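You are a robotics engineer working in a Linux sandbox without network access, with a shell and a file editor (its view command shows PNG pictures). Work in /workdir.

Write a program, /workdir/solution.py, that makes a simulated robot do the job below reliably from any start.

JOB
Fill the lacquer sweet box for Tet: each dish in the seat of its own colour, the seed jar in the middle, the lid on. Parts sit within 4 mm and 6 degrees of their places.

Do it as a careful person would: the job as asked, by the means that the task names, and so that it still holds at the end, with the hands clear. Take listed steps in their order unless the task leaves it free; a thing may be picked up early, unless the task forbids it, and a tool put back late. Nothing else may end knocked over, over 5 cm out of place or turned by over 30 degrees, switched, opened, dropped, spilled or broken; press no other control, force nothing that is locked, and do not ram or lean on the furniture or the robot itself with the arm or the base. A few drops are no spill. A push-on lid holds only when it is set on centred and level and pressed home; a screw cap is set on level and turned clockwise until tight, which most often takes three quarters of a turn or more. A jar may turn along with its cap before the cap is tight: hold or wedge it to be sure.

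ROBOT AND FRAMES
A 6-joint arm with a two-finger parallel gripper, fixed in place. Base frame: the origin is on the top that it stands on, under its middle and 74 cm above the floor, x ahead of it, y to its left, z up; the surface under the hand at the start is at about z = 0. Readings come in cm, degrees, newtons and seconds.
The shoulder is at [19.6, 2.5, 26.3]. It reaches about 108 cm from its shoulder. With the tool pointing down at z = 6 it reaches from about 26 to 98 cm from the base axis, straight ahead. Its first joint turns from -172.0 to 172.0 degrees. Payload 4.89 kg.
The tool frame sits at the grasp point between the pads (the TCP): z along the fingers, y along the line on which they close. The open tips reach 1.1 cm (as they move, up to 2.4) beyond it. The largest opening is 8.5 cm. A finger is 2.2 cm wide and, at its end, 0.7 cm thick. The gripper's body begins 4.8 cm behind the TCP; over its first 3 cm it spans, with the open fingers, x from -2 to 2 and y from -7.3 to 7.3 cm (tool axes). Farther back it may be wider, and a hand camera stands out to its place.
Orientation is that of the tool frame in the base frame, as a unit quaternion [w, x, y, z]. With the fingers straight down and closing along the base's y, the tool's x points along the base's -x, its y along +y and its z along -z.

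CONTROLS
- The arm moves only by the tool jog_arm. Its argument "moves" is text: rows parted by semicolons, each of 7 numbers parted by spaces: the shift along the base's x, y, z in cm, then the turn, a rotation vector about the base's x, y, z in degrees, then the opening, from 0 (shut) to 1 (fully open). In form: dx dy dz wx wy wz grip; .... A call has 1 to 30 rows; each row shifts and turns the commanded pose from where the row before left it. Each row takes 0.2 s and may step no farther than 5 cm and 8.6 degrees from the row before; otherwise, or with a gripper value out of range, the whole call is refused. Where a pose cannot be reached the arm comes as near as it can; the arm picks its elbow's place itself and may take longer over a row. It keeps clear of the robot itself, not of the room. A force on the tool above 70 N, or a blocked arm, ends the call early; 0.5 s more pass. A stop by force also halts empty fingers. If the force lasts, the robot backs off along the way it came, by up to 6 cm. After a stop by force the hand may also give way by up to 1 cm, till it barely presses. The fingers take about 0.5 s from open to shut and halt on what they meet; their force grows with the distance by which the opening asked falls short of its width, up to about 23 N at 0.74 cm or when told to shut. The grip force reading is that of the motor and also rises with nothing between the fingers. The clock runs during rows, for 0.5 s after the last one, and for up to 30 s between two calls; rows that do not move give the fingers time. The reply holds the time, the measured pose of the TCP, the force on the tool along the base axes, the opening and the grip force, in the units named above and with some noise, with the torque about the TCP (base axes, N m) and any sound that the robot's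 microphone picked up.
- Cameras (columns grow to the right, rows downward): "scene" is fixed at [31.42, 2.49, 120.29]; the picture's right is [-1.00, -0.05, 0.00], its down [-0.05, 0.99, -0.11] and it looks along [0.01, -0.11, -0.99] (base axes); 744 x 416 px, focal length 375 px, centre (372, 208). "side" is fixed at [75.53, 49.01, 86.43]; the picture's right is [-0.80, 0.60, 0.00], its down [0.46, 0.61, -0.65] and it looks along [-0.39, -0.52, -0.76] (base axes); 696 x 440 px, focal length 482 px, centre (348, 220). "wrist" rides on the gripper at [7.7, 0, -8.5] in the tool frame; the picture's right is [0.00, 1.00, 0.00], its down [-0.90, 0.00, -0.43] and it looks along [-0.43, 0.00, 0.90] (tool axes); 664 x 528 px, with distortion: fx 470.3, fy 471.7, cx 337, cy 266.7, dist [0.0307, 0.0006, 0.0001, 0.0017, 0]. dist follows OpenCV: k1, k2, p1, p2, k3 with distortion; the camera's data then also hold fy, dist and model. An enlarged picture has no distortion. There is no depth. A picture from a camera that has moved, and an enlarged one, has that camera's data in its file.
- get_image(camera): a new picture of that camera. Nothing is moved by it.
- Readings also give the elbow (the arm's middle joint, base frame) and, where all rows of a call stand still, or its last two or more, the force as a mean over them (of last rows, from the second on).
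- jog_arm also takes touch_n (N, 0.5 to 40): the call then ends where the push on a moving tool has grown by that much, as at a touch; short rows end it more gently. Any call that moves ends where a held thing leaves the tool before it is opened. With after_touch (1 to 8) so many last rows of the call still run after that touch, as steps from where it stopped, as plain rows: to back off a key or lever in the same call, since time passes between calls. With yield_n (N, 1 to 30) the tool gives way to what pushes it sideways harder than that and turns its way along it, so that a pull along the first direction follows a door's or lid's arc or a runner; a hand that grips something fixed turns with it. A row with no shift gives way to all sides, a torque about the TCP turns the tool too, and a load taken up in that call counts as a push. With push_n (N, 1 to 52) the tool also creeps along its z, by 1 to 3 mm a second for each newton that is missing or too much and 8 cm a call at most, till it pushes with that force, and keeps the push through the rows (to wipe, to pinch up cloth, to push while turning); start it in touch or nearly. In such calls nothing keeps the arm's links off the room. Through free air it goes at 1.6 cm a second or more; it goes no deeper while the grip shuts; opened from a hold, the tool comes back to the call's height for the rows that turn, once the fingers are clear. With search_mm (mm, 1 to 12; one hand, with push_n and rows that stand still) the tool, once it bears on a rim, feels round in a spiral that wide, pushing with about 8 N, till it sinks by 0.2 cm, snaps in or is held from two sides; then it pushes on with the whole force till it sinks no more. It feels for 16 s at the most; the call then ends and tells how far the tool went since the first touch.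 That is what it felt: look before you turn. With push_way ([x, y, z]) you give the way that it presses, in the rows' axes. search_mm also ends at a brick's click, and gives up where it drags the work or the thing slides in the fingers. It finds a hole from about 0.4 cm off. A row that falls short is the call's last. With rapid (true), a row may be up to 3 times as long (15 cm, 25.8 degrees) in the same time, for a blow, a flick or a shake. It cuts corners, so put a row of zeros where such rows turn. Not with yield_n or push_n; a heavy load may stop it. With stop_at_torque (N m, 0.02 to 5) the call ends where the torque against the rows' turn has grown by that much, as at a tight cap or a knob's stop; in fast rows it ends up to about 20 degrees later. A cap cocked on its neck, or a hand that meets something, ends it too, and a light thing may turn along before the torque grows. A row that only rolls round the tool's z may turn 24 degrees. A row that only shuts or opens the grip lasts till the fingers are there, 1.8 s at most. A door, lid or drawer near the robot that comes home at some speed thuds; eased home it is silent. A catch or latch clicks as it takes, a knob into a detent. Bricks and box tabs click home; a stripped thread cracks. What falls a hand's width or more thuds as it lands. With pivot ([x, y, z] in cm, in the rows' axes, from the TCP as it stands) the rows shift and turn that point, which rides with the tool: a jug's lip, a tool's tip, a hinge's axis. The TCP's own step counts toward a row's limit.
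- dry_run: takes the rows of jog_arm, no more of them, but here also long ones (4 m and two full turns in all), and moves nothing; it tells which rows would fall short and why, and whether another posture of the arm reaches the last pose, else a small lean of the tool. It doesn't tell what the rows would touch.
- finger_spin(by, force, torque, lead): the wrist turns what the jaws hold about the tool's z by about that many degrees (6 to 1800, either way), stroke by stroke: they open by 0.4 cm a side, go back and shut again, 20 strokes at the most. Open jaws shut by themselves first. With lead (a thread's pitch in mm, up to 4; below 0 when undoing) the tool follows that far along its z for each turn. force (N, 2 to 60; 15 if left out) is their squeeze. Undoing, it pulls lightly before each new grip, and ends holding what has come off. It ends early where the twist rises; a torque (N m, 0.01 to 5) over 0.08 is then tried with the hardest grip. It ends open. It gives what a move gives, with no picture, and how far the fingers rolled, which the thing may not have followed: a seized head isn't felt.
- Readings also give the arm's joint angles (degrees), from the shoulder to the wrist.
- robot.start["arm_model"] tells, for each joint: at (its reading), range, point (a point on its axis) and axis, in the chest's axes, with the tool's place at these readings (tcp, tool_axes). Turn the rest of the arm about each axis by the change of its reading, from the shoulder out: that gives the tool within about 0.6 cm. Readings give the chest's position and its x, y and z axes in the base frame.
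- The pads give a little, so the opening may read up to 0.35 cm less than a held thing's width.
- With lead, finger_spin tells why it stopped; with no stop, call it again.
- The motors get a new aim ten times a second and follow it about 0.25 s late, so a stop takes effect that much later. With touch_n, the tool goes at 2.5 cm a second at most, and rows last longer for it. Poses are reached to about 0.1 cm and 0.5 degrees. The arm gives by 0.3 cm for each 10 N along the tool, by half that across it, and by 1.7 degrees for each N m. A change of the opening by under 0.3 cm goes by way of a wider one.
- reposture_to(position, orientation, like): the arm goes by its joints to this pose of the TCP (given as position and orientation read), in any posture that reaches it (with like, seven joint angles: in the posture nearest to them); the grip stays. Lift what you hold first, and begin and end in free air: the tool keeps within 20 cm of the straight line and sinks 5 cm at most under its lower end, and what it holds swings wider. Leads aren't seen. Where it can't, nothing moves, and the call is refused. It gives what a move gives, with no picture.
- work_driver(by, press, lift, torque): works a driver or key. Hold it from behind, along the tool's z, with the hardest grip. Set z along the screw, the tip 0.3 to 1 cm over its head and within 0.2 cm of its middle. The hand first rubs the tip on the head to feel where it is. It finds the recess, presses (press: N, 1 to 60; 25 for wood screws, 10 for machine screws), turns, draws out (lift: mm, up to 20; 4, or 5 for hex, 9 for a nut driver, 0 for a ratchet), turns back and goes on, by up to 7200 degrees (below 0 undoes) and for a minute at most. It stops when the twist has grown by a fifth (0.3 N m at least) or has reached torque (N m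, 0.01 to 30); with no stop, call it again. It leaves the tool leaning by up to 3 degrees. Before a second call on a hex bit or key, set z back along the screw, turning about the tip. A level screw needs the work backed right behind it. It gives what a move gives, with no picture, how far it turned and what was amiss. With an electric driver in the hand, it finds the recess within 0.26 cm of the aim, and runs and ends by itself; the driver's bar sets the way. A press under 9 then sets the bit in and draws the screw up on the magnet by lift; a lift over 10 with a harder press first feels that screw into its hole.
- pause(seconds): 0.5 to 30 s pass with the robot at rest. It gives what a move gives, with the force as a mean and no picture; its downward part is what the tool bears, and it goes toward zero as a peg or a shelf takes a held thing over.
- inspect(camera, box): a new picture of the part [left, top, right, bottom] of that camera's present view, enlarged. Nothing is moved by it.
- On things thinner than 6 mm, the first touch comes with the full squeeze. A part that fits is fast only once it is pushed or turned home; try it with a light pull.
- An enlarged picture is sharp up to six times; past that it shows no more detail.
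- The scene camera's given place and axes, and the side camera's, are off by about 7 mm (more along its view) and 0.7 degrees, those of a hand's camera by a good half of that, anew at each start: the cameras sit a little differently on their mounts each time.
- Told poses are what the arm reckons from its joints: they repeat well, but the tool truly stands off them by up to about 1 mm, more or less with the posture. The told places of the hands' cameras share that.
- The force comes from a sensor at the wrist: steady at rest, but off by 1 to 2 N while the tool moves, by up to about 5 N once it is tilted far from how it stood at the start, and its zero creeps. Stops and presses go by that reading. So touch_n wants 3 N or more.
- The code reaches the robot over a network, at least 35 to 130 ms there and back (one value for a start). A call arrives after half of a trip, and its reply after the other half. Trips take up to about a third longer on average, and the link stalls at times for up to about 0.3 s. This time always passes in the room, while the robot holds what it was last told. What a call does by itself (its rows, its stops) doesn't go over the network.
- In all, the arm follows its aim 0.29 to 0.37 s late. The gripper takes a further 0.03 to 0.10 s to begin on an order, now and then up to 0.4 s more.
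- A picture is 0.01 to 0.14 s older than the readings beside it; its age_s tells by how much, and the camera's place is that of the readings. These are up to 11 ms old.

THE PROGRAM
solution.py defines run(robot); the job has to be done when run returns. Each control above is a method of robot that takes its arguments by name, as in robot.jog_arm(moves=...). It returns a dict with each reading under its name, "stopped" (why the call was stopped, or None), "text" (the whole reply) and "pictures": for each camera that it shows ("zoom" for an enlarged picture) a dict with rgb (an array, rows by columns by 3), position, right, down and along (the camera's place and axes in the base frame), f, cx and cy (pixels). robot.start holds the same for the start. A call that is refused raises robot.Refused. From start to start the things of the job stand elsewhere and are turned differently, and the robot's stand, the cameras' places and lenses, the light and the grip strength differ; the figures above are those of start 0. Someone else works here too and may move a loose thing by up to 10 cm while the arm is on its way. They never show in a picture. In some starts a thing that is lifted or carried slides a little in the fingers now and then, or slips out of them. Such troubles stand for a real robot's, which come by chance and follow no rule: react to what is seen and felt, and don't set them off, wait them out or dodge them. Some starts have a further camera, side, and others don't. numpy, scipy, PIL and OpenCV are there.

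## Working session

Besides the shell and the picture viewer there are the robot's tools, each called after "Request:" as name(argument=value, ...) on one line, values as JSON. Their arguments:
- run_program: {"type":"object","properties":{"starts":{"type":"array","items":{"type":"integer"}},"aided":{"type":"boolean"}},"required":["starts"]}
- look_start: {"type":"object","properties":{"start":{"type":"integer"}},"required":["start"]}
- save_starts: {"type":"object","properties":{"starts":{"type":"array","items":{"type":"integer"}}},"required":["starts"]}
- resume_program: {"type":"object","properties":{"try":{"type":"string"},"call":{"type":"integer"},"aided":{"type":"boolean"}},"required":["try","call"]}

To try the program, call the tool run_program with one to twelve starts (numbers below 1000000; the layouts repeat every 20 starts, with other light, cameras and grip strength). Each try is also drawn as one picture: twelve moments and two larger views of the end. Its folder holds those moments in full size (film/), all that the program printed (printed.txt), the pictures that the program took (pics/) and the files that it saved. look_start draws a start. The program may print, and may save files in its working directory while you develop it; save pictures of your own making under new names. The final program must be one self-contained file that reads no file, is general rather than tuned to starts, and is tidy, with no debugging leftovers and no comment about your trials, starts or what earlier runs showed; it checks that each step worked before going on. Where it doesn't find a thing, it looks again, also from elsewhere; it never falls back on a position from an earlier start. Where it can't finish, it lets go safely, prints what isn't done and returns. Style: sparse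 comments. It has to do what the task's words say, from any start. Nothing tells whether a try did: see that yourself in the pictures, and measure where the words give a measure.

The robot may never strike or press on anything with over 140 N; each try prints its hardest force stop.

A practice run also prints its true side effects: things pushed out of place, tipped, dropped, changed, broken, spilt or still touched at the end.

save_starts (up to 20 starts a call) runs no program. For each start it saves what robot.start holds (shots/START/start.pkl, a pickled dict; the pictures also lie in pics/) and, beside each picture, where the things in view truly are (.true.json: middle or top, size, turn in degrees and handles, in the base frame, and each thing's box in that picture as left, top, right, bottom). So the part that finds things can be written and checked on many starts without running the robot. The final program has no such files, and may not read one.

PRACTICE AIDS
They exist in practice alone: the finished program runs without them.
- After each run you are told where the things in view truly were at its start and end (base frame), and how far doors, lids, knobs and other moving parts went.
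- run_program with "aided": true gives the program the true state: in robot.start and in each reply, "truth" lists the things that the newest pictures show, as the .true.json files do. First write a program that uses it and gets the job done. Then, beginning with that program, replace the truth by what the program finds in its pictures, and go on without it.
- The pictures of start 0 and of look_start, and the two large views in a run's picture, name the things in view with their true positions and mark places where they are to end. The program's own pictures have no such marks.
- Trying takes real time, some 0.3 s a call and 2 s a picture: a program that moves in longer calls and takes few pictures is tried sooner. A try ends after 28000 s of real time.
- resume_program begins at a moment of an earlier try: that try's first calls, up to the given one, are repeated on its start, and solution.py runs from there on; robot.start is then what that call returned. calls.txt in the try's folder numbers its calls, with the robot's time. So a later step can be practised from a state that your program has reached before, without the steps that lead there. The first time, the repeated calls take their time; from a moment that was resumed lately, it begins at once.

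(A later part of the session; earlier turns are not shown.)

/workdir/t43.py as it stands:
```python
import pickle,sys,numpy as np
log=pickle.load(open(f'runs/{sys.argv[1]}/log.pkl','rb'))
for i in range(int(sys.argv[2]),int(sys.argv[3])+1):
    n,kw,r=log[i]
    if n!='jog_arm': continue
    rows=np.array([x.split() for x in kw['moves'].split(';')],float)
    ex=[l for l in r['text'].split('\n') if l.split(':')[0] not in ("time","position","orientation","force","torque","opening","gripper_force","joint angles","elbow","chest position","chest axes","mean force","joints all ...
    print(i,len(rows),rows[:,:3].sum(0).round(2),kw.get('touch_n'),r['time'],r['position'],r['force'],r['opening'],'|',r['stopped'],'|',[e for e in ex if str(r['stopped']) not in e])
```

Request:
run_program(starts=[0,2,11,7,16,10], aided=true)

```text
start 0: the program ran to its end; ended at 765 s after 415 calls; force stops 1, the hardest at 70 N; side effects: none; picture: runs/032_start0/film.png
truly, at the start (base frame, cm): lacquer sweet box middle [33.0, -8.0, 1.6], turned 90.0 degrees; blue sweet dish middle [56.5, -59.2, 1.8], turned -116.0 degrees; red sweet dish middle [48.7, -44.9, 1.8], turned -127.0 degrees; white sweet dish middle [52.7, -23.8, 1.8], turned -98.0 degrees; green sweet dish middle [19.8, -32.0, 2.6], turned -14.0 degrees; pink sweet dish middle [17.5, -50.0, 2.6], turned -2.0 degrees; yellow sweet dish middle [32.0, -30.8, 2.6], turned 108.0 degrees; seed jar middle [51.8, 11.6, 2.8], turned 96.0 degrees; lacquer lid middle [31.6, 26.6, 5.4], turned 89.0 degrees; racket charging dock middle [7.0, -64.0, 30.1], turned -180.0 degrees; bamboo board middle [27.5, -40.8, 0.6], turned 85.0 degrees
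truly, at the end (base frame, cm): lacquer sweet box middle [25.8, -7.6, 1.6], turned 92.0 degrees; blue sweet dish middle [53.4, -11.0, 1.8], turned -120.0 degrees; red sweet dish middle [32.0, -7.3, 3.4], turned 92.0 degrees; white sweet dish middle [29.1, -12.9, 3.4], turned 33.0 degrees; green sweet dish middle [22.5, -2.2, 3.4], turned -148.0 degrees; pink sweet dish middle [22.8, -13.1, 3.4], turned -27.0 degrees; yellow sweet dish middle [28.7, -2.0, 3.4], turned 152.0 degrees; seed jar middle [51.8, 11.6, 2.8], turned 96.0 degrees; lacquer lid middle [31.6, 26.6, 5.4], turned 89.0 degrees; bamboo board middle [27.5, -40.8, 0.6], turned 85.0 degrees; bamboo board middle [30.4, 23.1, 0.6], turned 89.0 degrees
truly, parts that move: racket key slides from 0 (shut) to 2 (open) mm: -0 at the start, -0 to -0 on the way, -0 at the end
 42 PULL from [33.04 -8.1   0.51]
 51 PULL to [23.75 -7.22  1.08]
 51 DRAGGED [1, 1] [33.04 -8.1   0.51] [23.75 -7.22  1.08] r 19.2
105 the blue dish could not be carried to its place
128 PULL from [23.76 -7.24  1.14]
137 PULL to [23.74 -7.24  1.27]
141 PULL from [23.74 -7.24  1.27]
151 PULL to [24.43 -7.43  1.6 ]
157 PULL from [24.43 -7.43  1.6 ]
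166 PULL to [25.71 -7.62  2.17]
172 PULL from [25.71 -7.62  2.17]
181 PULL to [25.85 -7.67  2.59]
415 Not in place: blue dish, jar, lid
real 990 s cpu 43 s

start 2: the program ran to its end; ended at 827 s after 422 calls; force stops 0; side effects: none; picture: runs/032_start2/film.png
truly, at the start (base frame, cm): lacquer sweet box middle [35.4, -7.9, 1.6], turned 11.0 degrees; blue sweet dish middle [34.0, -50.9, 2.6], turned 94.0 degrees; red sweet dish middle [46.4, -35.9, 1.8], turned 82.0 degrees; white sweet dish middle [32.4, -29.9, 2.6], turned 94.0 degrees; green sweet dish middle [24.1, -53.0, 2.6], turned 152.0 degrees; pink sweet dish middle [24.7, -41.0, 2.6], turned 94.0 degrees; yellow sweet dish middle [18.5, -31.1, 2.6], turned 169.0 degrees; seed jar middle [47.7, 12.3, 2.8], turned -162.0 degrees; lacquer lid middle [27.2, 27.0, 5.4], turned 90.0 degrees; bamboo board middle [24.2, -41.0, 0.6], turned 94.0 degrees
truly, at the end (base frame, cm): lacquer sweet box middle [30.0, -4.8, 1.6], turned 11.0 degrees; blue sweet dish middle [29.0, 1.4, 3.4], turned -169.0 degrees; red sweet dish middle [31.2, -10.9, 3.4], turned 10.0 degrees; white sweet dish middle [25.3, -9.0, 3.4], turned -49.0 degrees; green sweet dish middle [34.7, -0.6, 3.4], turned 131.0 degrees; pink sweet dish middle [24.1, -2.7, 3.4], turned -109.0 degrees; yellow sweet dish middle [35.9, -7.0, 3.4], turned 70.0 degrees; seed jar middle [29.9, -4.7, 4.4], turned 58.0 degrees; lacquer lid middle [29.9, -4.8, 6.2], turned -169.0 degrees; bamboo board middle [25.9, 23.7, 0.6], turned 90.0 degrees; bamboo board middle [24.2, -41.0, 0.6], turned 94.0 degrees
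 38 PULL from [35.4  -7.77 40.79]
 47 PULL to [28.8  -4.19 40.91]
 47 DRAGGED [1, 1] [35.4  -7.77 40.79] [28.8  -4.19 40.91] r 23.2
 78 the pink dish could not be carried to its place
 90 PULL from [28.81 -4.18 40.87]
 99 PULL to [28.91 -4.2  40.79]
102 PULL from [28.91 -4.2  40.79]
111 PULL to [29.95 -4.66 40.34]
422 The box is filled and closed.
real 1013 s cpu 39 s

start 11: the program ran to its end; ended at 745 s after 391 calls; force stops 0; side effects: none; picture: runs/032_start11/film.png
truly, at the start (base frame, cm): lacquer sweet box middle [36.2, -7.5, 1.6], turned 3.0 degrees; blue sweet dish middle [25.5, -53.4, 2.6], turned 139.0 degrees; red sweet dish middle [37.7, -43.1, 2.6], turned -96.0 degrees; white sweet dish middle [50.1, -46.9, 1.8], turned 75.0 degrees; green sweet dish middle [52.0, -33.4, 1.8], turned -86.0 degrees; pink sweet dish middle [20.5, -32.5, 2.6], turned -158.0 degrees; yellow sweet dish middle [30.4, -31.8, 2.6], turned -96.0 degrees; seed jar middle [50.5, 18.2, 2.8], turned -170.0 degrees; lacquer lid middle [31.6, 26.3, 5.4], turned 87.0 degrees; bamboo board middle [28.8, -42.1, 0.6], turned 84.0 degrees
truly, at the end (base frame, cm): lacquer sweet box middle [29.2, -8.7, 1.6], turned 3.0 degrees; blue sweet dish middle [28.9, -2.5, 3.4], turned -177.0 degrees; red sweet dish middle [29.6, -15.1, 3.4], turned 3.0 degrees; white sweet dish middle [24.0, -12.1, 3.4], turned -57.0 degrees; green sweet dish middle [34.6, -5.4, 3.4], turned 123.0 degrees; pink sweet dish middle [23.7, -5.9, 3.4], turned -118.0 degrees; yellow sweet dish middle [34.8, -11.6, 3.4], turned 63.0 degrees; seed jar middle [29.1, -8.7, 4.4], turned 12.0 degrees; lacquer lid middle [29.1, -8.7, 6.2], turned -177.0 degrees; bamboo board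 middle [28.8, -42.2, 0.6], turned 84.0 degrees; bamboo board middle [30.2, 22.8, 0.6], turned 87.0 degrees
truly, parts that move: racket key slides from 0 (shut) to 2 (open) mm: -0 at the start, -0 to -0 on the way, -0 at the end
 40 PULL from [36.27 -7.33 33.19]
 49 PULL to [29.26 -8.61 32.65]
 49 DRAGGED [1, 1] [36.27 -7.33 33.19] [29.26 -8.61 32.65] r 24.8
 68 the pink dish could not be carried to its place
391 The box is filled and closed.
real 914 s cpu 38 s

start 7: the program ran to its end; ended at 832 s after 435 calls; force stops 0; side effects: none; picture: runs/032_start7/film.png
truly, at the start (base frame, cm): lacquer sweet box middle [32.4, -8.8, 1.6], turned 87.0 degrees; blue sweet dish middle [51.6, -40.0, 1.8], turned -22.0 degrees; red sweet dish middle [47.8, -52.3, 2.1], turned -13.0 degrees; white sweet dish middle [43.7, -27.2, 2.6], turned 14.0 degrees; green sweet dish middle [27.8, -52.3, 2.6], turned -147.0 degrees; pink sweet dish middle [31.5, -39.5, 2.6], turned 90.0 degrees; yellow sweet dish middle [21.6, -31.6, 2.6], turned -161.0 degrees; seed jar middle [59.6, 3.1, 2.8], turned 110.0 degrees; lacquer lid middle [29.3, 27.0, 5.4], turned 86.0 degrees
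truly, at the end (base frame, cm): lacquer sweet box middle [32.5, -8.7, 1.6], turned 87.0 degrees; blue sweet dish middle [26.2, -8.3, 3.4], turned -93.0 degrees; red sweet dish middle [38.8, -9.1, 3.4], turned 87.0 degrees; white sweet dish middle [35.3, -14.2, 3.4], turned 27.0 degrees; green sweet dish middle [29.8, -3.0, 3.4], turned -153.0 degrees; pink sweet dish middle [29.1, -14.0, 3.4], turned -33.0 degrees; yellow sweet dish middle [35.9, -3.4, 3.4], turned 147.0 degrees; seed jar middle [32.6, -8.6, 4.4], turned -73.0 degrees; lacquer lid middle [32.5, -8.6, 6.2], turned -153.0 degrees; bamboo board middle [31.0, -39.5, 0.6], turned 90.0 degrees; bamboo board middle [27.8, 23.6, 0.6], turned 86.0 degrees
truly, parts that move: racket key slides from 0 (shut) to 2 (open) mm: -0 at the start, -0 to -0 on the way, -0 at the end
 42 PULL from [32.39 -8.6  57.15]
 51 PULL to [25.28 -7.1  57.12]
 51 DRAGGED [1, 1] [32.39 -8.6  57.15] [25.28 -7.1  57.12] r 20.5
106 the blue dish could not be carried to its place
120 PULL from [25.25 -7.09 57.13]
129 PULL to [25.43 -7.08 57.16]
133 PULL from [25.43 -7.08 57.16]
142 PULL to [32.45 -8.5  56.59]
280 the white dish is not where it was
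435 The box is filled and closed.
real 1070 s cpu 42 s

start 16: the program ran to its end; ended at 671 s after 382 calls; force stops 0; side effects: none; picture: runs/032_start16/film.png
truly, at the start (base frame, cm): lacquer sweet box middle [33.0, -8.0, 1.6], turned 90.0 degrees; blue sweet dish middle [53.2, -54.7, 1.8], turned 10.0 degrees; red sweet dish middle [40.0, -39.5, 2.6], turned -90.0 degrees; white sweet dish middle [23.4, -32.7, 2.6], turned 76.0 degrees; green sweet dish middle [28.7, -48.5, 2.6], turned -80.0 degrees; pink sweet dish middle [49.7, -38.7, 1.8], turned 37.0 degrees; yellow sweet dish middle [48.7, -25.2, 1.9], turned -168.0 degrees; seed jar middle [49.2, -1.9, 2.8], turned -71.0 degrees; lacquer lid middle [32.2, 26.0, 5.4], turned 91.0 degrees; bamboo board middle [31.0, 22.5, 0.6], turned 91.0 degrees
truly, at the end (base frame, cm): lacquer sweet box middle [26.8, -9.0, 1.6], turned 89.0 degrees; blue sweet dish middle [52.9, -13.8, 1.8], turned -151.0 degrees; red sweet dish middle [33.1, -9.2, 3.4], turned 89.0 degrees; white sweet dish middle [30.0, -14.4, 3.4], turned 29.0 degrees; green sweet dish middle [23.8, -3.5, 3.4], turned -150.0 degrees; pink sweet dish middle [23.6, -14.4, 3.4], turned -31.0 degrees; yellow sweet dish middle [30.1, -3.6, 3.4], turned 149.0 degrees; seed jar middle [49.2, -1.9, 2.8], turned -71.0 degrees; lacquer lid middle [32.2, 26.0, 5.4], turned 91.0 degrees; bamboo board middle [31.0, -39.5, 0.6], turned 90.0 degrees; bamboo board middle [31.0, 22.5, 0.6], turned 91.0 degrees
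truly, parts that move: racket key slides from 0 (shut) to 2 (open) mm: -0 at the start, -0 to -0 on the way, -0 at the end
 65 the blue dish is not where it was
 68 PULL from [33.02 -7.86 -0.18]
 77 PULL to [24.43 -9.18 -0.35]
 77 DRAGGED [2, 2] [33.02 -7.86 -0.18] [24.43 -9.18 -0.35] r 20.6
123 the blue dish could not be carried to its place
138 PULL from [24.47 -9.16 -0.4 ]
147 PULL to [24.71 -9.2  -0.57]
153 PULL from [24.71 -9.2  -0.57]
162 PULL to [24.9  -9.09 -0.64]
168 PULL from [24.9  -9.09 -0.64]
177 PULL to [25.65 -9.02 -0.68]
183 PULL from [25.65 -9.02 -0.68]
192 PULL to [26.82 -8.86 -0.88]
382 Not in place: blue dish, jar, lid
real 878 s cpu 40 s

start 10: the program ran to its end; ended at 701 s after 341 calls; force stops 0; side effects: none; picture: runs/032_start10/film.png
truly, at the start (base frame, cm): lacquer sweet box middle [33.0, -3.0, 1.6], turned 90.0 degrees; blue sweet dish middle [50.9, -30.6, 1.8], turned -14.0 degrees; red sweet dish middle [28.9, -41.1, 2.6], turned -35.0 degrees; white sweet dish middle [37.2, -29.5, 2.6], turned 77.0 degrees; green sweet dish middle [46.4, -46.3, 1.8], turned -131.0 degrees; pink sweet dish middle [16.8, -41.7, 2.6], turned 99.0 degrees; yellow sweet dish middle [22.2, -27.2, 2.6], turned 132.0 degrees; seed jar middle [49.2, 3.2, 2.8], turned 172.0 degrees; lacquer lid middle [34.1, 32.0, 5.4], turned 8.0 degrees; bamboo board middle [27.1, -35.7, 0.6], turned 81.0 degrees
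truly, at the end (base frame, cm): lacquer sweet box middle [33.0, -3.0, 1.6], turned 90.0 degrees; blue sweet dish middle [55.6, 0.2, 1.8], turned -120.0 degrees; red sweet dish middle [39.2, -3.0, 3.4], turned 90.0 degrees; white sweet dish middle [36.1, -8.4, 3.4], turned 31.0 degrees; green sweet dish middle [29.8, 2.4, 3.4], turned -150.0 degrees; pink sweet dish middle [29.9, -8.5, 3.4], turned -30.0 degrees; yellow sweet dish middle [36.0, 2.5, 3.4], turned 151.0 degrees; seed jar middle [49.2, 3.2, 2.8], turned 172.0 degrees; lacquer lid middle [34.1, 32.0, 5.4], turned 8.0 degrees; bamboo board middle [31.0, 28.5, 0.6], turned 90.0 degrees; bamboo board middle [27.1, -35.7, 0.6], turned 81.0 degrees
truly, parts that move: racket key slides from 0 (shut) to 2 (open) mm: -0 at the start, -0 to -0 on the way, -0 at the end
 74 PULL from [32.85 -3.13 -0.15]
 84 PULL to [25.58 -6.5  -0.46]
 84 DRAGGED [2, 2] [32.85 -3.13 -0.15] [25.58 -6.5  -0.46] r 20.6
103 the blue dish could not be carried to its place
116 PULL from [25.59 -6.49 -0.48]
126 PULL to [26.09 -6.37 -0.27]
129 PULL from [26.09 -6.37 -0.27]
138 PULL to [32.81 -3.15  0.13]
341 Not in place: blue dish, jar, lid
real 898 s cpu 78 s
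```

```bash
cd /workdir; python3 t43.py 032_start0 128 181 | cut -c1-330; grep -h "force\b" runs/032_start0/trace.txt | cut -c1-250
```

```text
129 22 [-13.07   3.28  -8.59] None 255.8 [33.11, -6.94, 10.5] [0.1, -0.2, 0.2] 2.48 | None | []
131 16 [-0.08 -0.03 -5.93] 5 260.0 [32.93, -6.95, 5.22] [0.1, 0.3, 0.5] 2.48 | None | []
132 3 [0. 0. 0.] None 261.9 [33.05, -6.98, 5.64] [0.9, -0.8, -1.2] 0.0 | stopped in row 3: the force on the tool passed its limit at 70 N (the readings are from after the stop); the commanded pose is now the measured one | ['stops so far: 1, the hardest at 70 N']
133 3 [0. 0. 0.] None 263.9 [33.04, -6.97, 5.57] [0.0, -0.4, 0.0] 2.48 | None | ['stops so far: 1, the hardest at 70 N']
134 9 [0. 0. 6.] None 266.5 [33.02, -6.95, 11.6] [0.1, -0.2, -0.4] 2.48 | None | ['stops so far: 1, the hardest at 70 N']
135 16 [ 3.31 -1.77  0.  ] None 270.9 [36.32, -8.73, 11.6] [1.1, 1.1, -0.6] 8.53 | None | ['stops so far: 1, the hardest at 70 N']
136 15 [ 0.98 -1.21  7.36] None 274.7 [37.3, -9.95, 18.97] [0.8, -0.7, 1.0] 8.53 | None | ['stops so far: 1, the hardest at 70 N']
138 18 [ 8.69 -0.3   0.14] None 279.3 [45.98, -10.27, 19.08] [0.0, -0.2, -0.8] 8.53 | None | ['stops so far: 1, the hardest at 70 N']
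142 22 [-12.98   3.31  -8.5 ] None 285.6 [33.03, -6.97, 10.62] [0.7, 0.2, -0.4] 2.56 | None | ['stops so far: 1, the hardest at 70 N']
144 16 [-0.01 -0.03 -6.04] 5 289.8 [33.03, -6.95, 4.88] [-0.2, 0.0, 0.2] 2.56 | None | ['stops so far: 1, the hardest at 70 N']
145 3 [0. 0. 0.] None 291.3 [33.03, -6.9, 4.82] [-0.4, 1.9, 0.0] 0.67 | None | ['stops so far: 1, the hardest at 70 N']
146 23 [ 9.29 -0.86  0.  ] 20 292.9 [33.78, -7.13, 4.75] [2.9, 1.0, -0.3] 0.67 | stopped in row 5: the force on the tool changed by as much as was asked; the commanded pose now lies on the row's line, as far along as the tool got | ['stops so far: 1, the hardest at 70 N']
147 3 [0. 0. 0.] None 294.5 [33.67, -7.04, 4.87] [0.3, -0.3, 0.0] 2.48 | None | ['stops so far: 1, the hardest at 70 N']
148 9 [0. 0. 6.] None 297.1 [33.64, -6.99, 10.87] [0.3, 0.1, -0.2] 2.48 | None | ['stops so far: 1, the hardest at 70 N']
149 16 [ 2.67 -1.68  0.  ] None 301.5 [36.3, -8.72, 10.83] [0.5, 1.0, -0.7] 8.53 | None | ['stops so far: 1, the hardest at 70 N']
150 15 [ 0.9  -1.13  8.27] None 305.2 [37.21, -9.84, 19.17] [0.8, -1.0, 0.8] 8.53 | None | ['stops so far: 1, the hardest at 70 N']
152 18 [ 8.81 -0.43 -0.06] None 309.8 [46.06, -10.31, 19.09] [0.3, 0.0, -0.7] 8.53 | None | ['stops so far: 1, the hardest at 70 N']
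158 20 [-12.37   3.22  -8.51] None 315.8 [33.66, -7.1, 10.6] [0.3, 0.2, 0.0] 2.52 | None | ['stops so far: 1, the hardest at 70 N']
160 16 [ 0.09 -0.03 -6.04] 5 320.0 [33.74, -7.1, 4.48] [-0.1, 0.3, 0.5] 2.52 | None | ['stops so far: 1, the hardest at 70 N']
161 3 [0. 0. 0.] None 322.0 [33.76, -7.07, 4.43] [3.0, 0.1, -0.5] 0.67 | None | ['stops so far: 1, the hardest at 70 N']
162 22 [ 8.61 -0.67  0.  ] 20 323.8 [35.03, -7.26, 4.42] [3.5, 0.2, 0.1] 0.67 | stopped in row 6: the force on the tool changed by as much as was asked; the commanded pose now lies on the row's line, as far along as the tool got | ['stops so far: 1, the hardest at 70 N']
163 3 [0. 0. 0.] None 325.4 [34.91, -7.26, 4.51] [0.6, 0.4, -0.3] 2.48 | None | ['stops so far: 1, the hardest at 70 N']
164 9 [0. 0. 6.] None 328.0 [34.84, -7.16, 10.54] [0.0, 0.4, -0.7] 2.48 | None | ['stops so far: 1, the hardest at 70 N']
165 15 [ 2.39 -2.48  8.58] None 332.2 [37.25, -9.66, 19.07] [1.0, -0.5, 0.9] 8.53 | None | ['stops so far: 1, the hardest at 70 N']
167 17 [ 8.75 -0.65  0.04] None 336.5 [46.01, -10.34, 19.15] [-0.2, -0.2, -0.4] 8.53 | None | ['stops so far: 1, the hardest at 70 N']
173 20 [-11.05   3.19  -8.57] None 342.5 [34.94, -7.15, 10.52] [0.8, 0.0, 0.1] 2.48 | None | ['stops so far: 1, the hardest at 70 N']
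175 16 [ 0.04 -0.11 -5.96] 5 346.7 [34.9, -7.31, 4.55] [0.5, 0.3, 0.4] 2.48 | None | ['stops so far: 1, the hardest at 70 N']
176 3 [0. 0. 0.] None 348.2 [34.94, -7.31, 4.57] [-0.1, 0.0, -0.1] 0.71 | None | ['stops so far: 1, the hardest at 70 N']
177 19 [ 7.33 -0.48  0.  ] 20 349.6 [35.16, -7.31, 4.51] [4.2, 0.5, -0.2] 0.67 | stopped in row 3: the force on the tool changed by as much as was asked; the commanded pose now lies on the row's line, as far along as the tool got | ['stops so far: 1, the hardest at 70 N']
178 3 [0. 0. 0.] None 351.2 [35.04, -7.31, 4.51] [0.3, -0.2, -0.2] 2.48 | None | ['stops so far: 1, the hardest at 70 N']
179 9 [0. 0. 6.] None 353.7 [35.02, -7.29, 10.51] [0.0, 0.0, -0.5] 2.48 | None | ['stops so far: 1, the hardest at 70 N']
180 15 [ 2.19 -2.57  8.48] None 357.9 [37.23, -9.88, 19.08] [1.0, -0.8, 1.1] 8.53 | None | ['stops so far: 1, the hardest at 70 N']
132    [132] t=261.9 [33.05, -6.98, 5.64] [0.9, -0.8, -1.2] 0.0 stops so far: 1, the hardest at 70 N | stopped in row 3: the force on the tool passed its limit at 70 N (the readings are from after the stop); the commanded pose is now the measured one
```

```bash
cd /workdir && python3 t43.py 032_start7 120 142 | cut -c1-250; awk '$1>=138 && $1<=175' runs/032_start10/trace.txt | grep -vE "held|box 0|filled|levels|near|still|closed" | sed 's/array//; s/  */ /g' | cut -c1-150;  awk '$1>=175' runs/032_start10/trace.txt | grep -E "==|spot"| cut -c1-50
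```

```text
121 19 [-10.8    5.69  -8.46] None 235.4 [34.74, -7.66, 10.62] [-0.2, -0.2, -0.4] 2.52 | None | []
123 16 [-0.06 -0.03 -6.07] 5 239.4 [34.7, -7.67, 4.65] [0.0, 0.0, -0.4] 2.52 | None | []
124 3 [0. 0. 0.] None 240.9 [34.7, -7.65, 4.62] [-1.2, -0.2, -0.2] 0.68 | None | []
125 19 [ 7.15 -1.52  0.  ] 20 242.1 [34.84, -7.71, 4.55] [2.6, -0.3, -0.2] 0.68 | stopped in row 3: the force on the tool changed by as much as was asked; the commanded pose now lies on the row's line, as far along as the tool got | []
126 3 [0. 0. 0.] None 243.6 [34.74, -7.67, 4.64] [-0.1, 0.0, -0.4] 2.48 | None | []
127 9 [0. 0. 6.] None 246.1 [34.68, -7.7, 10.62] [-0.6, 0.0, -0.8] 2.48 | None | []
128 15 [ 2.93 -1.61  8.43] None 250.2 [37.64, -9.31, 19.07] [0.5, -0.6, -1.6] 8.52 | None | []
130 16 [ 7.92 -4.15  0.04] None 254.2 [45.53, -13.45, 19.12] [-0.8, 0.4, -0.2] 8.52 | None | []
134 19 [-10.69   5.74  -8.51] None 259.7 [34.9, -7.73, 10.54] [-0.1, -0.1, -0.7] 2.56 | None | []
136 16 [-0.05  0.03 -5.96] 5 263.7 [34.89, -7.71, 4.57] [-0.6, -0.3, -0.4] 2.56 | None | []
137 3 [0. 0. 0.] None 265.2 [34.88, -7.71, 4.52] [-0.6, -0.7, -0.3] 0.68 | None | []
138 19 [ 6.96 -1.52  0.  ] 20 269.7 [41.81, -9.24, 4.47] [-1.6, 0.6, -0.5] 0.68 | None | []
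139 3 [0. 0. 0.] None 271.2 [41.83, -9.27, 4.55] [-0.5, 0.0, -0.2] 2.48 | None | []
140 9 [0. 0. 6.] None 273.7 [41.82, -9.22, 10.57] [-0.5, 0.1, -0.9] 2.48 | None | []
141 15 [-4.    0.01  8.43] None 277.9 [37.82, -9.23, 18.99] [0.0, -0.3, -1.3] 8.52 | None | []
138 PULL to [32.81 -3.15 0.13]
140 == blue dish [-15. -15.2 -13.6 0. -13.4 -9.3] ('blue', ([ 0.04, -0.23, -0.12, -0.95]))
143 spot [ 51.91 -11.14]
143 spot [ 50.61 -13.72]
143 spot [56.7 -9.42]
143 spot [ 48.96 -16.09]
143 spot [ 55.6 -12.68]
143 spot [ 54.05 -15.76]
143 spot [ 52.09 -18.59]
145 spot [ 59.29 -14.23]
147 == green dish [-14.4 -17.2 0. -12.7 -16. -13.7] ('gree', ([-0.18, -0.03, -0.03, -0.64]))
148 move True (-90, 18) cost 48 6.6 clear 20.4
151 measure green dish 0.80 1.00 [-0.11 0.05 -0.06 0. 0. -0.15]
153 felt green dish 0.00 True lean 18 ('gree', ([-0.15, -0.15, -0.03, -0.75])) [ 0.4 -0.3 1.5]
167 down [-0.01 -0.07 0.05 -0.34 0.16 -0.04] [ 0.4 0.3 -1.4]
171 felt green dish 0.04 True lean 18 ('gree', ([-0.11, -0.14, -0.03, 0.2 ])) [0.5 0.3 1.5]
176 == blue dish [-17.  -17.2 -15.4   0.  -15.1  -
179       spot [ 51.93 -11.09]
179       spot [ 50.64 -13.67]
179       spot [56.72 -9.37]
179       spot [ 48.99 -16.05]
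179       spot [ 55.62 -12.63]
179       spot [ 54.08 -15.71]
179       spot [ 52.12 -18.55]
181       spot [ 59.31 -14.17]
194 == pink dish [ -7.3 -10.8 -12.2 -10.5   0.  -1
224 == blue dish [-19.  -19.1 -17.1   0.  -16.8  -
227       spot [52.85 -8.49]
227       spot [ 51.92 -11.22]
227       spot [ 50.62 -13.8 ]
227       spot [56.72 -9.51]
227       spot [ 48.97 -16.17]
227       spot [ 55.61 -12.77]
227       spot [ 54.05 -15.85]
227       spot [ 52.09 -18.68]
229 == yellow dish [-17.5   0.  -13.5 -21.2 -21.9 
258 == blue dish [-21.  -21.1 -19.    0.  -18.5  -
261       spot [ 51.89 -11.13]
261       spot [ 50.6  -13.71]
261       spot [56.69 -9.4 ]
261       spot [ 48.95 -16.08]
261       spot [ 55.59 -12.67]
261       spot [ 54.04 -15.75]
261       spot [ 52.08 -18.58]
263       spot [ 59.28 -14.21]
266 == white dish [-7.9 -7.8 -7.8 -7.8 -7.8  0. ] 
295 == blue dish [-22.8 -23.  -20.7   0.  -20.2 -1
298       spot [ 51.93 -11.18]
298       spot [ 50.63 -13.76]
298       spot [56.73 -9.46]
298       spot [ 48.98 -16.13]
298       spot [ 55.62 -12.73]
298       spot [ 54.07 -15.8 ]
298       spot [ 52.1  -18.64]
302       spot [ 59.31 -14.27]
304 == red dish [  0.  -30.3 -27.4 -32.8 -20.9 -31
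333 == blue dish [-24.7 -24.8 -22.4   0.  -21.8 -1
336       spot [ 51.9  -11.07]
336       spot [ 50.61 -13.65]
336       spot [56.7  -9.34]
336       spot [ 48.97 -16.03]
336       spot [ 55.6  -12.61]
336       spot [ 54.05 -15.69]
340       spot [ 59.29 -14.15]
340       spot [ 49.76 -21.06]
```

```bash
cd /workdir; cat build.sh; wc -l src/*; cat src/a_geometry.py src/c_arm.py
```

```text
#!/bin/bash
# build.sh [final]
cd /workdir
if [ "$1" = final ]; then cat src/[a-e]_*.py | grep -v '#dbg$' | cat -s > /tmp/s.py; python3 - <<'P'
import re
s=''.join(open(f'/workdir/src/{f}').read() for f in sorted(__import__('os').listdir('/workdir/src')) if f.endswith('.py'))
s='\n'.join(l for l in s.split('\n') if not l.endswith('#dbg'))
open('/workdir/solution.py','w').write(re.sub(r'\n{4,}','\n\n\n',s))
P
elif [ "$1" = drop ]; then cat src/[a-e]_*.py devlog.py devdrop.py > solution.py
elif [ "$1" = box ]; then cat src/[a-e]_*.py devlog.py devbox.py > solution.py
elif [ "$1" = tip ]; then cat src/[a-e]_*.py devlog.py devtip.py > solution.py
else cat src/[a-e]_*.py devlog.py > solution.py; fi
python3 -c "import solution"
  279 src/a_geometry.py
  368 src/b_vision.py
  169 src/c_arm.py
  442 src/d_table.py
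  438 src/e_job.py
 1696 total
"""Fill the lacquer sweet box: six dishes by colour, the seed jar, the lid. Lengths in cm."""
import itertools
from dataclasses import dataclass, field

import cv2
import numpy as np
from scipy.optimize import least_squares, linear_sum_assignment
from scipy.spatial import cKDTree
from scipy.spatial.transform import Rotation

# ---------------------------------------------------------------- poses

UP = np.array([0.0, 0.0, 1.0])
FINGERS_DOWN = np.diag([-1.0, 1.0, -1.0])


def turn(vector):
    return Rotation.from_rotvec(vector, degrees=True).as_matrix()


def turn_vector(matrix):
    return Rotation.from_matrix(matrix).as_rotvec(degrees=True)


def pose(place=(0, 0, 0), axes=None):
    result = np.eye(4)
    result[:3, 3] = place
    if axes is not None:
        result[:3, :3] = axes
    return result


def upright(x, y, z, yaw):
    return pose((x, y, z), turn(yaw * UP))


def step_pose(step):
    return pose(step[:3], turn(step[3:]))


def pose_step(matrix):
    return np.r_[matrix[:3, 3], turn_vector(matrix[:3, :3])]


def inverse(matrix):
    return np.linalg.inv(matrix)


def apply(matrix, points):
    return np.asarray(points) @ matrix[:3, :3].T + matrix[:3, 3]


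def shifted(matrix, shift):
    return pose(shift) @ matrix


def at_height(matrix, z):
    return shifted(matrix, (z - matrix[2, 3]) * UP)


def yaw_of(matrix):
    return np.degrees(np.arctan2(matrix[1, 0] - matrix[0, 1], matrix[0, 0] + matrix[1, 1]))


def tilt_of(matrix):
    return np.degrees(np.arccos(np.clip(matrix[2, 2], -1, 1)))


def tipped(matrix):
    return tilt_of(matrix) > 60


def wrap(angle, period=360):
    return (angle + period / 2) % period - period / 2


def apart(a, b):
    return float(np.linalg.norm(a[:2, 3] - b[:2, 3]))


def levelled(matrix):
    return upright(*matrix[:3, 3], yaw_of(matrix))


def turned_like(matrix, other, period):
    """The pose, turned by whole periods about its own z to lie nearest to the other."""
    gap = wrap(yaw_of(other) - yaw_of(matrix))
    return matrix @ upright(0, 0, 0, round(gap / period) * period if period else gap)


def unit(vector):
    return vector / (np.linalg.norm(vector, axis=-1, keepdims=True) + 1e-12)


def heading(angle):
    return np.stack([np.cos(np.radians(angle)), np.sin(np.radians(angle))], -1)


def angle_of(vector):
    return np.degrees(np.arctan2(vector[1], vector[0]))


def lifted(points, z):
    points = np.asarray(points, float)
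    return np.concatenate([points, np.full(points.shape[:-1] + (1,), z)], -1)


# ---------------------------------------------------------------- the parts

FLOOR, WALL_TOP, RING_TOP = 1.6, 3.2, 2.4
SEAT_RADIUS, DISH_HEIGHT, DISH_WALL = 6.25, 3.6, 0.25
JAR_HEIGHT, LID_TOP, KNOB_TOP, BOARD = 5.6, 6.58, 9.1, 0.8

ANY, BRIGHT = np.zeros(3), np.full(3, 0.58)
RED, YELLOW = np.array([0.82, -0.41, -0.41]), np.array([-0.1, 0.95, -0.3])
GOLD = np.array([0.41, 0.41, -0.82])


def hexagon(apothem):
    return apothem / np.cos(np.pi / 6) * heading(np.arange(30, 390, 60))


def circle(radius, count=24):
    return radius * heading(np.arange(count) * 360 / count)


def sector(inner, outer, gap):
    near, far = (np.array([inner, outer]) * 0.5 - gap) / np.cos(np.pi / 6)
    return np.array([(inner, -near), (outer, -far), (outer, far), (inner, near)])


def dish_outline(inset=0.0):
    return sector(3.6 + inset, 8.9 - inset, 0.25 + inset) - (SEAT_RADIUS, 0)


def spun(points, angle):
    return np.asarray(points) @ turn(angle * UP)[:2, :2].T


def prism(outline, low, high):
    """Bounding planes (normal, offset) of a convex, anticlockwise outline."""
    along = unit(np.roll(outline, -1, 0) - outline)
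    out = np.c_[along[:, 1], -along[:, 0]]
    return np.vstack([np.c_[lifted(out, 0), (out * outline).sum(1)], [0, 0, 1, high], [0, 0, -1, -low]])


def placed(planes, matrix):
    normals = planes[:, :3] @ matrix[:3, :3].T
    return np.c_[normals, planes[:, 3] + normals @ matrix[:3, 3]]


class Shape:
    """Short pieces of a part's edges. A piece's colour tells what its inner side has more of.

    A piece counts when seen from the side of its face; a rounded one is the axis of a rounded rim."""

    def __init__(self, name, level, period, radius, top, support, width=0.0, depth=0.0):
        self.name, self.level, self.period, self.radius, self.top = name, level, period, radius, top
        self.support, self.width, self.depth = support, width, depth
        self.middle, self.half, self.out, self.colour, self.face = np.zeros((5, 0, 3))
        self.rounding = np.zeros(0)
        self.hollows, self.body = [], []

    def add(self, middle, half, out, colour, face=UP, rounding=0.0):
        for name, value in dict(middle=middle, half=half, out=out, colour=colour, face=face).items():
            setattr(self, name, np.vstack([getattr(self, name), np.broadcast_to(value, middle.shape)]))
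        self.rounding = np.r_[self.rounding, [rounding] * len(middle)]

    def line(self, a, b, z, colour, length, face=(0, 1), rounding=0.0):
        along = lifted(unit(b - a), 0)
        span = np.linalg.norm(b - a) - 0.5
        count = max(1, round(span / length))
        out = np.cross(along, UP)
        middle = lifted(a, z) + along * (0.25 + (np.arange(count)[:, None] + 0.5) * span / count)
        self.add(middle, along * span / count / 2, out, colour, face[0] * out + face[1] * UP, rounding)

    def loop(self, outline, *how):
        for a, b in zip(outline, np.roll(outline, -1, 0)):
            self.line(a, b, *how)

    def arc(self, centre, radius, angles, z, colour, length, face=(0, 1)):
        out = lifted(heading(angles), 0)
        self.add(lifted(centre, z) + radius * out, np.cross(UP, out) * length / 2, out, colour,
                 face[0] * out + face[1] * UP)


def make_box():
    box = Shape("box", level=RING_TOP, period=60, radius=12.3, top=WALL_TOP, support=0.3)
    box.loop(hexagon(9.7), WALL_TOP, RED, 1.3)
    box.loop(hexagon(9.0), WALL_TOP, -RED, 1.3)
    box.loop(hexagon(3.5), RING_TOP, RED, 1.0)
    box.arc((0, 0), 2.81, np.arange(0, 360, 20), RING_TOP, -RED, 0.4)
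    box.hollows.append(prism(hexagon(3.55), 0, RING_TOP - 0.06))
    divider = np.array([(4.1, -0.15), (10.0, -0.15), (10.0, 0.15), (4.1, 0.15)])
    for angle in range(0, 360, 60):
        box.loop(spun(sector(4.1, 8.42, 0.74), angle), FLOOR + 0.04, BRIGHT, 1.3)
        corners = spun(divider, angle + 30)
        box.line(corners[0], corners[1], RING_TOP, GOLD, 1.4)
        box.line(corners[2], corners[3], RING_TOP, GOLD, 1.4)
        box.hollows += [prism(corners, 0, RING_TOP - 0.06),
                        prism(spun(sector(8.95, 9.7, 0), angle), 0, WALL_TOP - 0.06)]
    box.body = [prism(hexagon(9.8), 0, WALL_TOP)]
    box.trace = [hexagon(9.7), hexagon(9.0), hexagon(3.5), circle(2.8)]
    box.trace += [spun(sector(3.8, 8.7, 0.45), angle) for angle in range(0, 360, 60)]
    return box


def make_dish():
    dish = Shape("dish", level=DISH_HEIGHT, period=360, radius=5.6, top=DISH_HEIGHT, support=0.52,
                 width=5.3, depth=1.5)
    rim = DISH_WALL / 2
    dish.loop(dish_outline(rim), DISH_HEIGHT - rim, ANY, 0.7, (-1, 0.17), rim)
    dish.loop(dish_outline(rim)[::-1], DISH_HEIGHT - rim, ANY, 0.7, (-1, 0.07), rim)
    dish.body = [prism(dish_outline(-0.08), 0, DISH_HEIGHT + 0.05)]
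    dish.trace = [dish_outline(DISH_WALL / 2)]
    return dish


def make_jar():
    jar = Shape("jar", level=JAR_HEIGHT - 0.15, period=0, radius=2.8, top=JAR_HEIGHT, support=0.42,
                width=5.5, depth=1.4)
    jar.arc((0, 0), 2.75, np.arange(0, 360, 10), JAR_HEIGHT - 0.3, GOLD, 0.3, (0.7, 0.7))
    jar.arc((0, 0), 2.4, np.arange(5, 360, 10), JAR_HEIGHT, ANY, 0.3)
    jar.body = [prism(circle(2.85, 12), 0, JAR_HEIGHT)]
    jar.trace = [circle(2.65)]
    return jar


def make_tipped_jar():
    """The edges that show when the jar lies ON_SIDE, and the outline that it then has from above."""
    jar = make_jar()
    jar.level, jar.period, jar.radius, jar.support = 3.4, 360, 4.0, 0.31
    radial = lifted(heading(np.arange(0, 360, 10)), 0)
    for z, radius, colour in ((0, 2.65, ANY), (4.7, 2.75, GOLD)):
        jar.add(radius * radial + z * UP, 0.2 * np.cross(UP, radial), -UP, colour, radial)
    for face, side in itertools.product(radial[::9], (UP, -UP)):
        jar.add(np.outer(np.arange(0.5, 4.5, 0.5), UP), 0.25 * UP, np.cross(side, face), ANY, face, 2.68)
    jar.trace = [np.array([(-2.8, -2.7), (end, -2.7), (end, 2.7), (-2.8, 2.7)]) for end in (1.9, 2.8)]
    return jar


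def make_lid():
    lid = Shape("lid", level=LID_TOP, period=60, radius=12.1, top=KNOB_TOP, support=0.33, width=2.8, depth=1.9)
    lid.loop(hexagon(10.36), LID_TOP - 0.15, RED, 1.5)
    lid.arc((0, 0), 8.19, np.arange(0, 360, 7.5), LID_TOP, YELLOW, 0.6)
    lid.arc((0, 0), 7.95, np.arange(0, 360, 7.5), LID_TOP, -YELLOW, 0.6)
    corners = np.arange(30, 390, 60)
    for flower, petal in itertools.product(corners, corners):
        centre = 5.1 * heading(flower) + 0.94 * heading(petal)
        lid.arc(centre, 0.555, petal + np.array([-45, 0, 45]), LID_TOP, YELLOW, 0.12)
    lid.hollows = [prism(circle(1.55, 12), LID_TOP + 0.1, KNOB_TOP)]
    lid.body = [prism(hexagon(10.5), 0, LID_TOP)] + lid.hollows
    lid.trace = [hexagon(10.4), circle(8.07, 60)] + [circle(1.4) + 5.1 * heading(a) for a in corners]
    return lid


BOX, DISH, JAR, TIPPED_JAR, LID = make_box(), make_dish(), make_jar(), make_tipped_jar(), make_lid()
MIDDLE_SEAT = pose(FLOOR * UP)
ON_SIDE = pose((-JAR_HEIGHT / 2, 0, 2.72), turn((0, 90, 0)))


def as_seen(shape, matrix):
    return TIPPED_JAR if shape is JAR and tipped(matrix) else shape


def dish_seat(angle):
    return upright(0, 0, FLOOR, angle) @ pose((SEAT_RADIUS, 0, 0))


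def tip_reach(opening):
    return float(np.interp(opening, [0, 3.4, 5.5, 6.8, 8.5], [2.41, 2.35, 2.02, 1.75, 1.13]))


def finger_bodies(opening):
    pad, tip = opening / 2 - 0.08, tip_reach(opening) + 0.1
    outline = np.array([(pad, -5), (8.5, -5), (pad + 2.0, tip - 2.2), (pad + 1.0, tip), (pad, tip)])
    return [placed(prism(outline, -1.25, 1.25), pose(axes=np.array([[0, 0, s], [s, 0, 0], [0, 1, 0]])))
            for s in (1, -1)]



# ---------------------------------------------------------------- the arm

FULL_OPENING = 8.5
WRIST_LENGTH, WRIST_STEP = 24.2, 10.0
ROLL_LIMIT = 168


def tool_pose(place, yaw, lean=(0, 0, 0)):
    """A positive lean about y takes the wrist away from the camera's side."""
    return pose(place, turn(yaw * UP) @ turn(lean) @ FINGERS_DOWN)


def tool_angles(tool):
    axes = tool[:3, :3] @ FINGERS_DOWN
    yaw = yaw_of(axes)
    return yaw, turn_vector(turn(-yaw * UP) @ axes)


def wrist_of(tool):
    return tool[:3, 3] - WRIST_LENGTH * tool[:3, 2]


class Arm:
    """Moves the tool. Poses are in the frame in which the wrist camera's place is given."""

    def __init__(self, robot):
        self.robot, start = robot, robot.start
        model = start["arm_model"]
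        self.axis = np.array(model["point"][0][:2])
        self.shoulder = lifted(self.axis, start["chest position"][2] + model["point"][1][2])
        out = np.array(model["point"][-1][:2]) - self.axis
        self.sidestep = float(out @ heading(model["at"][0] + 90))
        self.offset, self.bumps = np.zeros(3), []
        self.read(start)
        self.aim = self.pose.copy()
        self.grip = min(self.opening / FULL_OPENING, 1.0)

    def read(self, reply):
        w, x, y, z = reply["orientation"]
        self.pose = pose(np.array(reply["position"]) + self.offset, Rotation.from_quat([x, y, z, w]).as_matrix())
        self.opening = reply["opening"]
        self.force = np.array(reply.get("mean force", reply["force"]))  #dbg
        self.stopped = reply["stopped"]
        if "leant on something" in reply["text"] or "on something outside" in reply["text"]:
            self.bumps.append(self.housings(self.pose)[0])

    def register(self, hand):
        """Take the hand's pose, as a picture gives it, for the start of the next move."""
        change = hand[:3, 3] - self.pose[:3, 3]
        if np.linalg.norm(change) < 0.6:
            self.offset += change
        self.aim, self.pose = hand.copy(), hand.copy()

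    def polar(self, place):
        out = place[:2] - self.axis
        return np.linalg.norm(out), angle_of(out)

    def bearing(self, place):
        """Angle of the first joint when the wrist is over this place."""
        radius, angle = self.polar(place)
        return angle - np.degrees(np.arcsin(np.clip(self.sidestep / radius, -1, 1)))

    def roll(self, tool):
        return wrap(tool_angles(tool)[0] - self.bearing(wrist_of(tool)))

    def housings(self, tool):
        """Middles of the bulky joints between forearm and hand, the forearm's end first."""
        wrist = wrist_of(tool)
        out, left = lifted(heading(self.bearing(wrist) + np.array([0, 90])), 0)
        middle = wrist + WRIST_STEP * unit(np.cross(left, tool[:3, 2]))
        forearm = middle - self.sidestep * left
        return np.array([forearm, forearm - 8 * out + 5 * UP, (forearm + middle) / 2, middle, wrist])

    def span(self, tool):
        """From the shoulder to the forearm's end; the elbow folds no farther than to about 15 cm."""
        return np.linalg.norm(self.housings(tool)[0] - self.shoulder)

    def within(self, tool, nearest, farthest=np.inf):
        """The pose, shifted so that the wrist keeps within these distances from the first joint."""
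        radius, angle = self.polar(wrist_of(tool))
        return shifted(tool, lifted((np.clip(radius, nearest, farthest) - radius) * heading(angle), 0))

    def path(self, a, b):
        """Poses from a to b, round the base, turning the way that the last joint allows."""
        ends = []
        for end in (a, b):
            yaw, lean = tool_angles(end)
            ends.append([*self.polar(end[:3, 3]), end[2, 3], yaw, self.polar(wrist_of(end))[0], *lean])
        first, change = np.array(ends[0]), np.subtract(ends[1], ends[0])
        change[1] = wrap(change[1])
        twist = change[1] + self.roll(b) - self.roll(a)
        change[3] = twist + wrap(change[3] - twist)
        bulge = min(0.002 * abs(change[3]) * np.linalg.norm(first[5:] + change[5:] / 2), 8)

        def at(share):
            radius, angle, z, yaw, wrist, *lean = first + share * change
            tool = tool_pose(lifted(self.axis + radius * heading(angle), z), yaw, lean)
            return self.within(tool, min(wrist + bulge * np.sin(np.pi * share), 38))
        return at

    def waypoints(self, a, b, speed):
        at = self.path(a, b)
        rows = self.rows(a, [at(share) for share in np.arange(1, 25) / 24])
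        need = 24 * max(np.linalg.norm(rows[:, :3], axis=1).max() / 4.7,
                        np.linalg.norm(rows[:, 3:], axis=1).max() / 8.2) / speed
        if need < 0.4:
            return [b]
        ramp = min(2, int(need))
        pace = np.minimum(np.arange(1, int(need) + ramp + 3), ramp + 1).astype(float)
        pace = np.minimum(pace, pace[::-1])
        return [at(share) for share in np.cumsum(pace) / pace.sum()]

    @staticmethod
    def rows(start, poses):
        return np.array([np.r_[b[:3, 3] - a[:3, 3], turn_vector(b[:3, :3] @ a[:3, :3].T)]
                         for a, b in zip([start, *poses], poses)])

    def text(self, poses):
        return ";".join(" ".join(f"{v:.4f}" for v in (*row, self.grip)) for row in self.rows(self.aim, poses))

    def jog(self, poses, **options):
        """Run through the poses; False if the arm was stopped or fell short."""
        for part in np.array_split(np.array(poses), -(-len(poses) // 30)):
            self.read(self.robot.jog_arm(moves=self.text(part), **options))
            miss = pose_step(inverse(part[-1]) @ self.pose)
            if self.stopped or np.linalg.norm(miss[:3]) > 0.7 or np.linalg.norm(miss[3:]) > 3:
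                self.aim = self.pose.copy()
                return False
            self.aim = part[-1]
        return True

    def go(self, *targets, speed=1.0, opening=None, **options):
        if opening is not None:
            self.grip = min(opening / FULL_OPENING, 1.0)
        poses = [p for a, b in zip([self.aim, *targets], targets) for p in self.waypoints(a, b, speed)]
        return self.jog(poses + ([] if options else [poses[-1]]), **options)

    def set_opening(self, opening):
        self.grip = min(opening / FULL_OPENING, 1.0)
        self.jog([self.aim] * 3)

    def samples(self, targets):
        poses = []
        for a, b in zip(targets, targets[1:]):
            count = 1 if apart(a, b) < 8 and abs(self.roll(a) - self.roll(b)) < 30 else 6
            poses += map(self.path(a, b), np.arange(1, count + 1) / count)
        return poses

    def reaches(self, *targets):
        if any(abs(self.roll(target)) > ROLL_LIMIT for target in targets):
            return False
        try:
            reply = self.robot.dry_run(moves=self.text(self.samples([self.aim, *targets])))
        except self.robot.Refused:
            return False
        return "every row is in reach" in reply["text"]

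    def gaze(self, point, place, yaw):
        """A pose near place from which the wrist camera has the point in view, clear of the fingers."""
        sight = turn((0, -19, 0)) @ UP
        bearing = self.bearing(place)
        tool = tool_pose(place, bearing + np.clip(wrap(yaw - bearing), -140, 140))
        for _ in range(6):
            tool = self.within(tool, 33, 75)
            wanted = unit(point - (tool @ CAMERA_ON_TOOL)[:3, 3])
            tool[:3, :3] = turn(np.degrees(np.cross(tool[:3, :3] @ sight, wanted))) @ tool[:3, :3]
        return self.within(tool, 33, 75)
```

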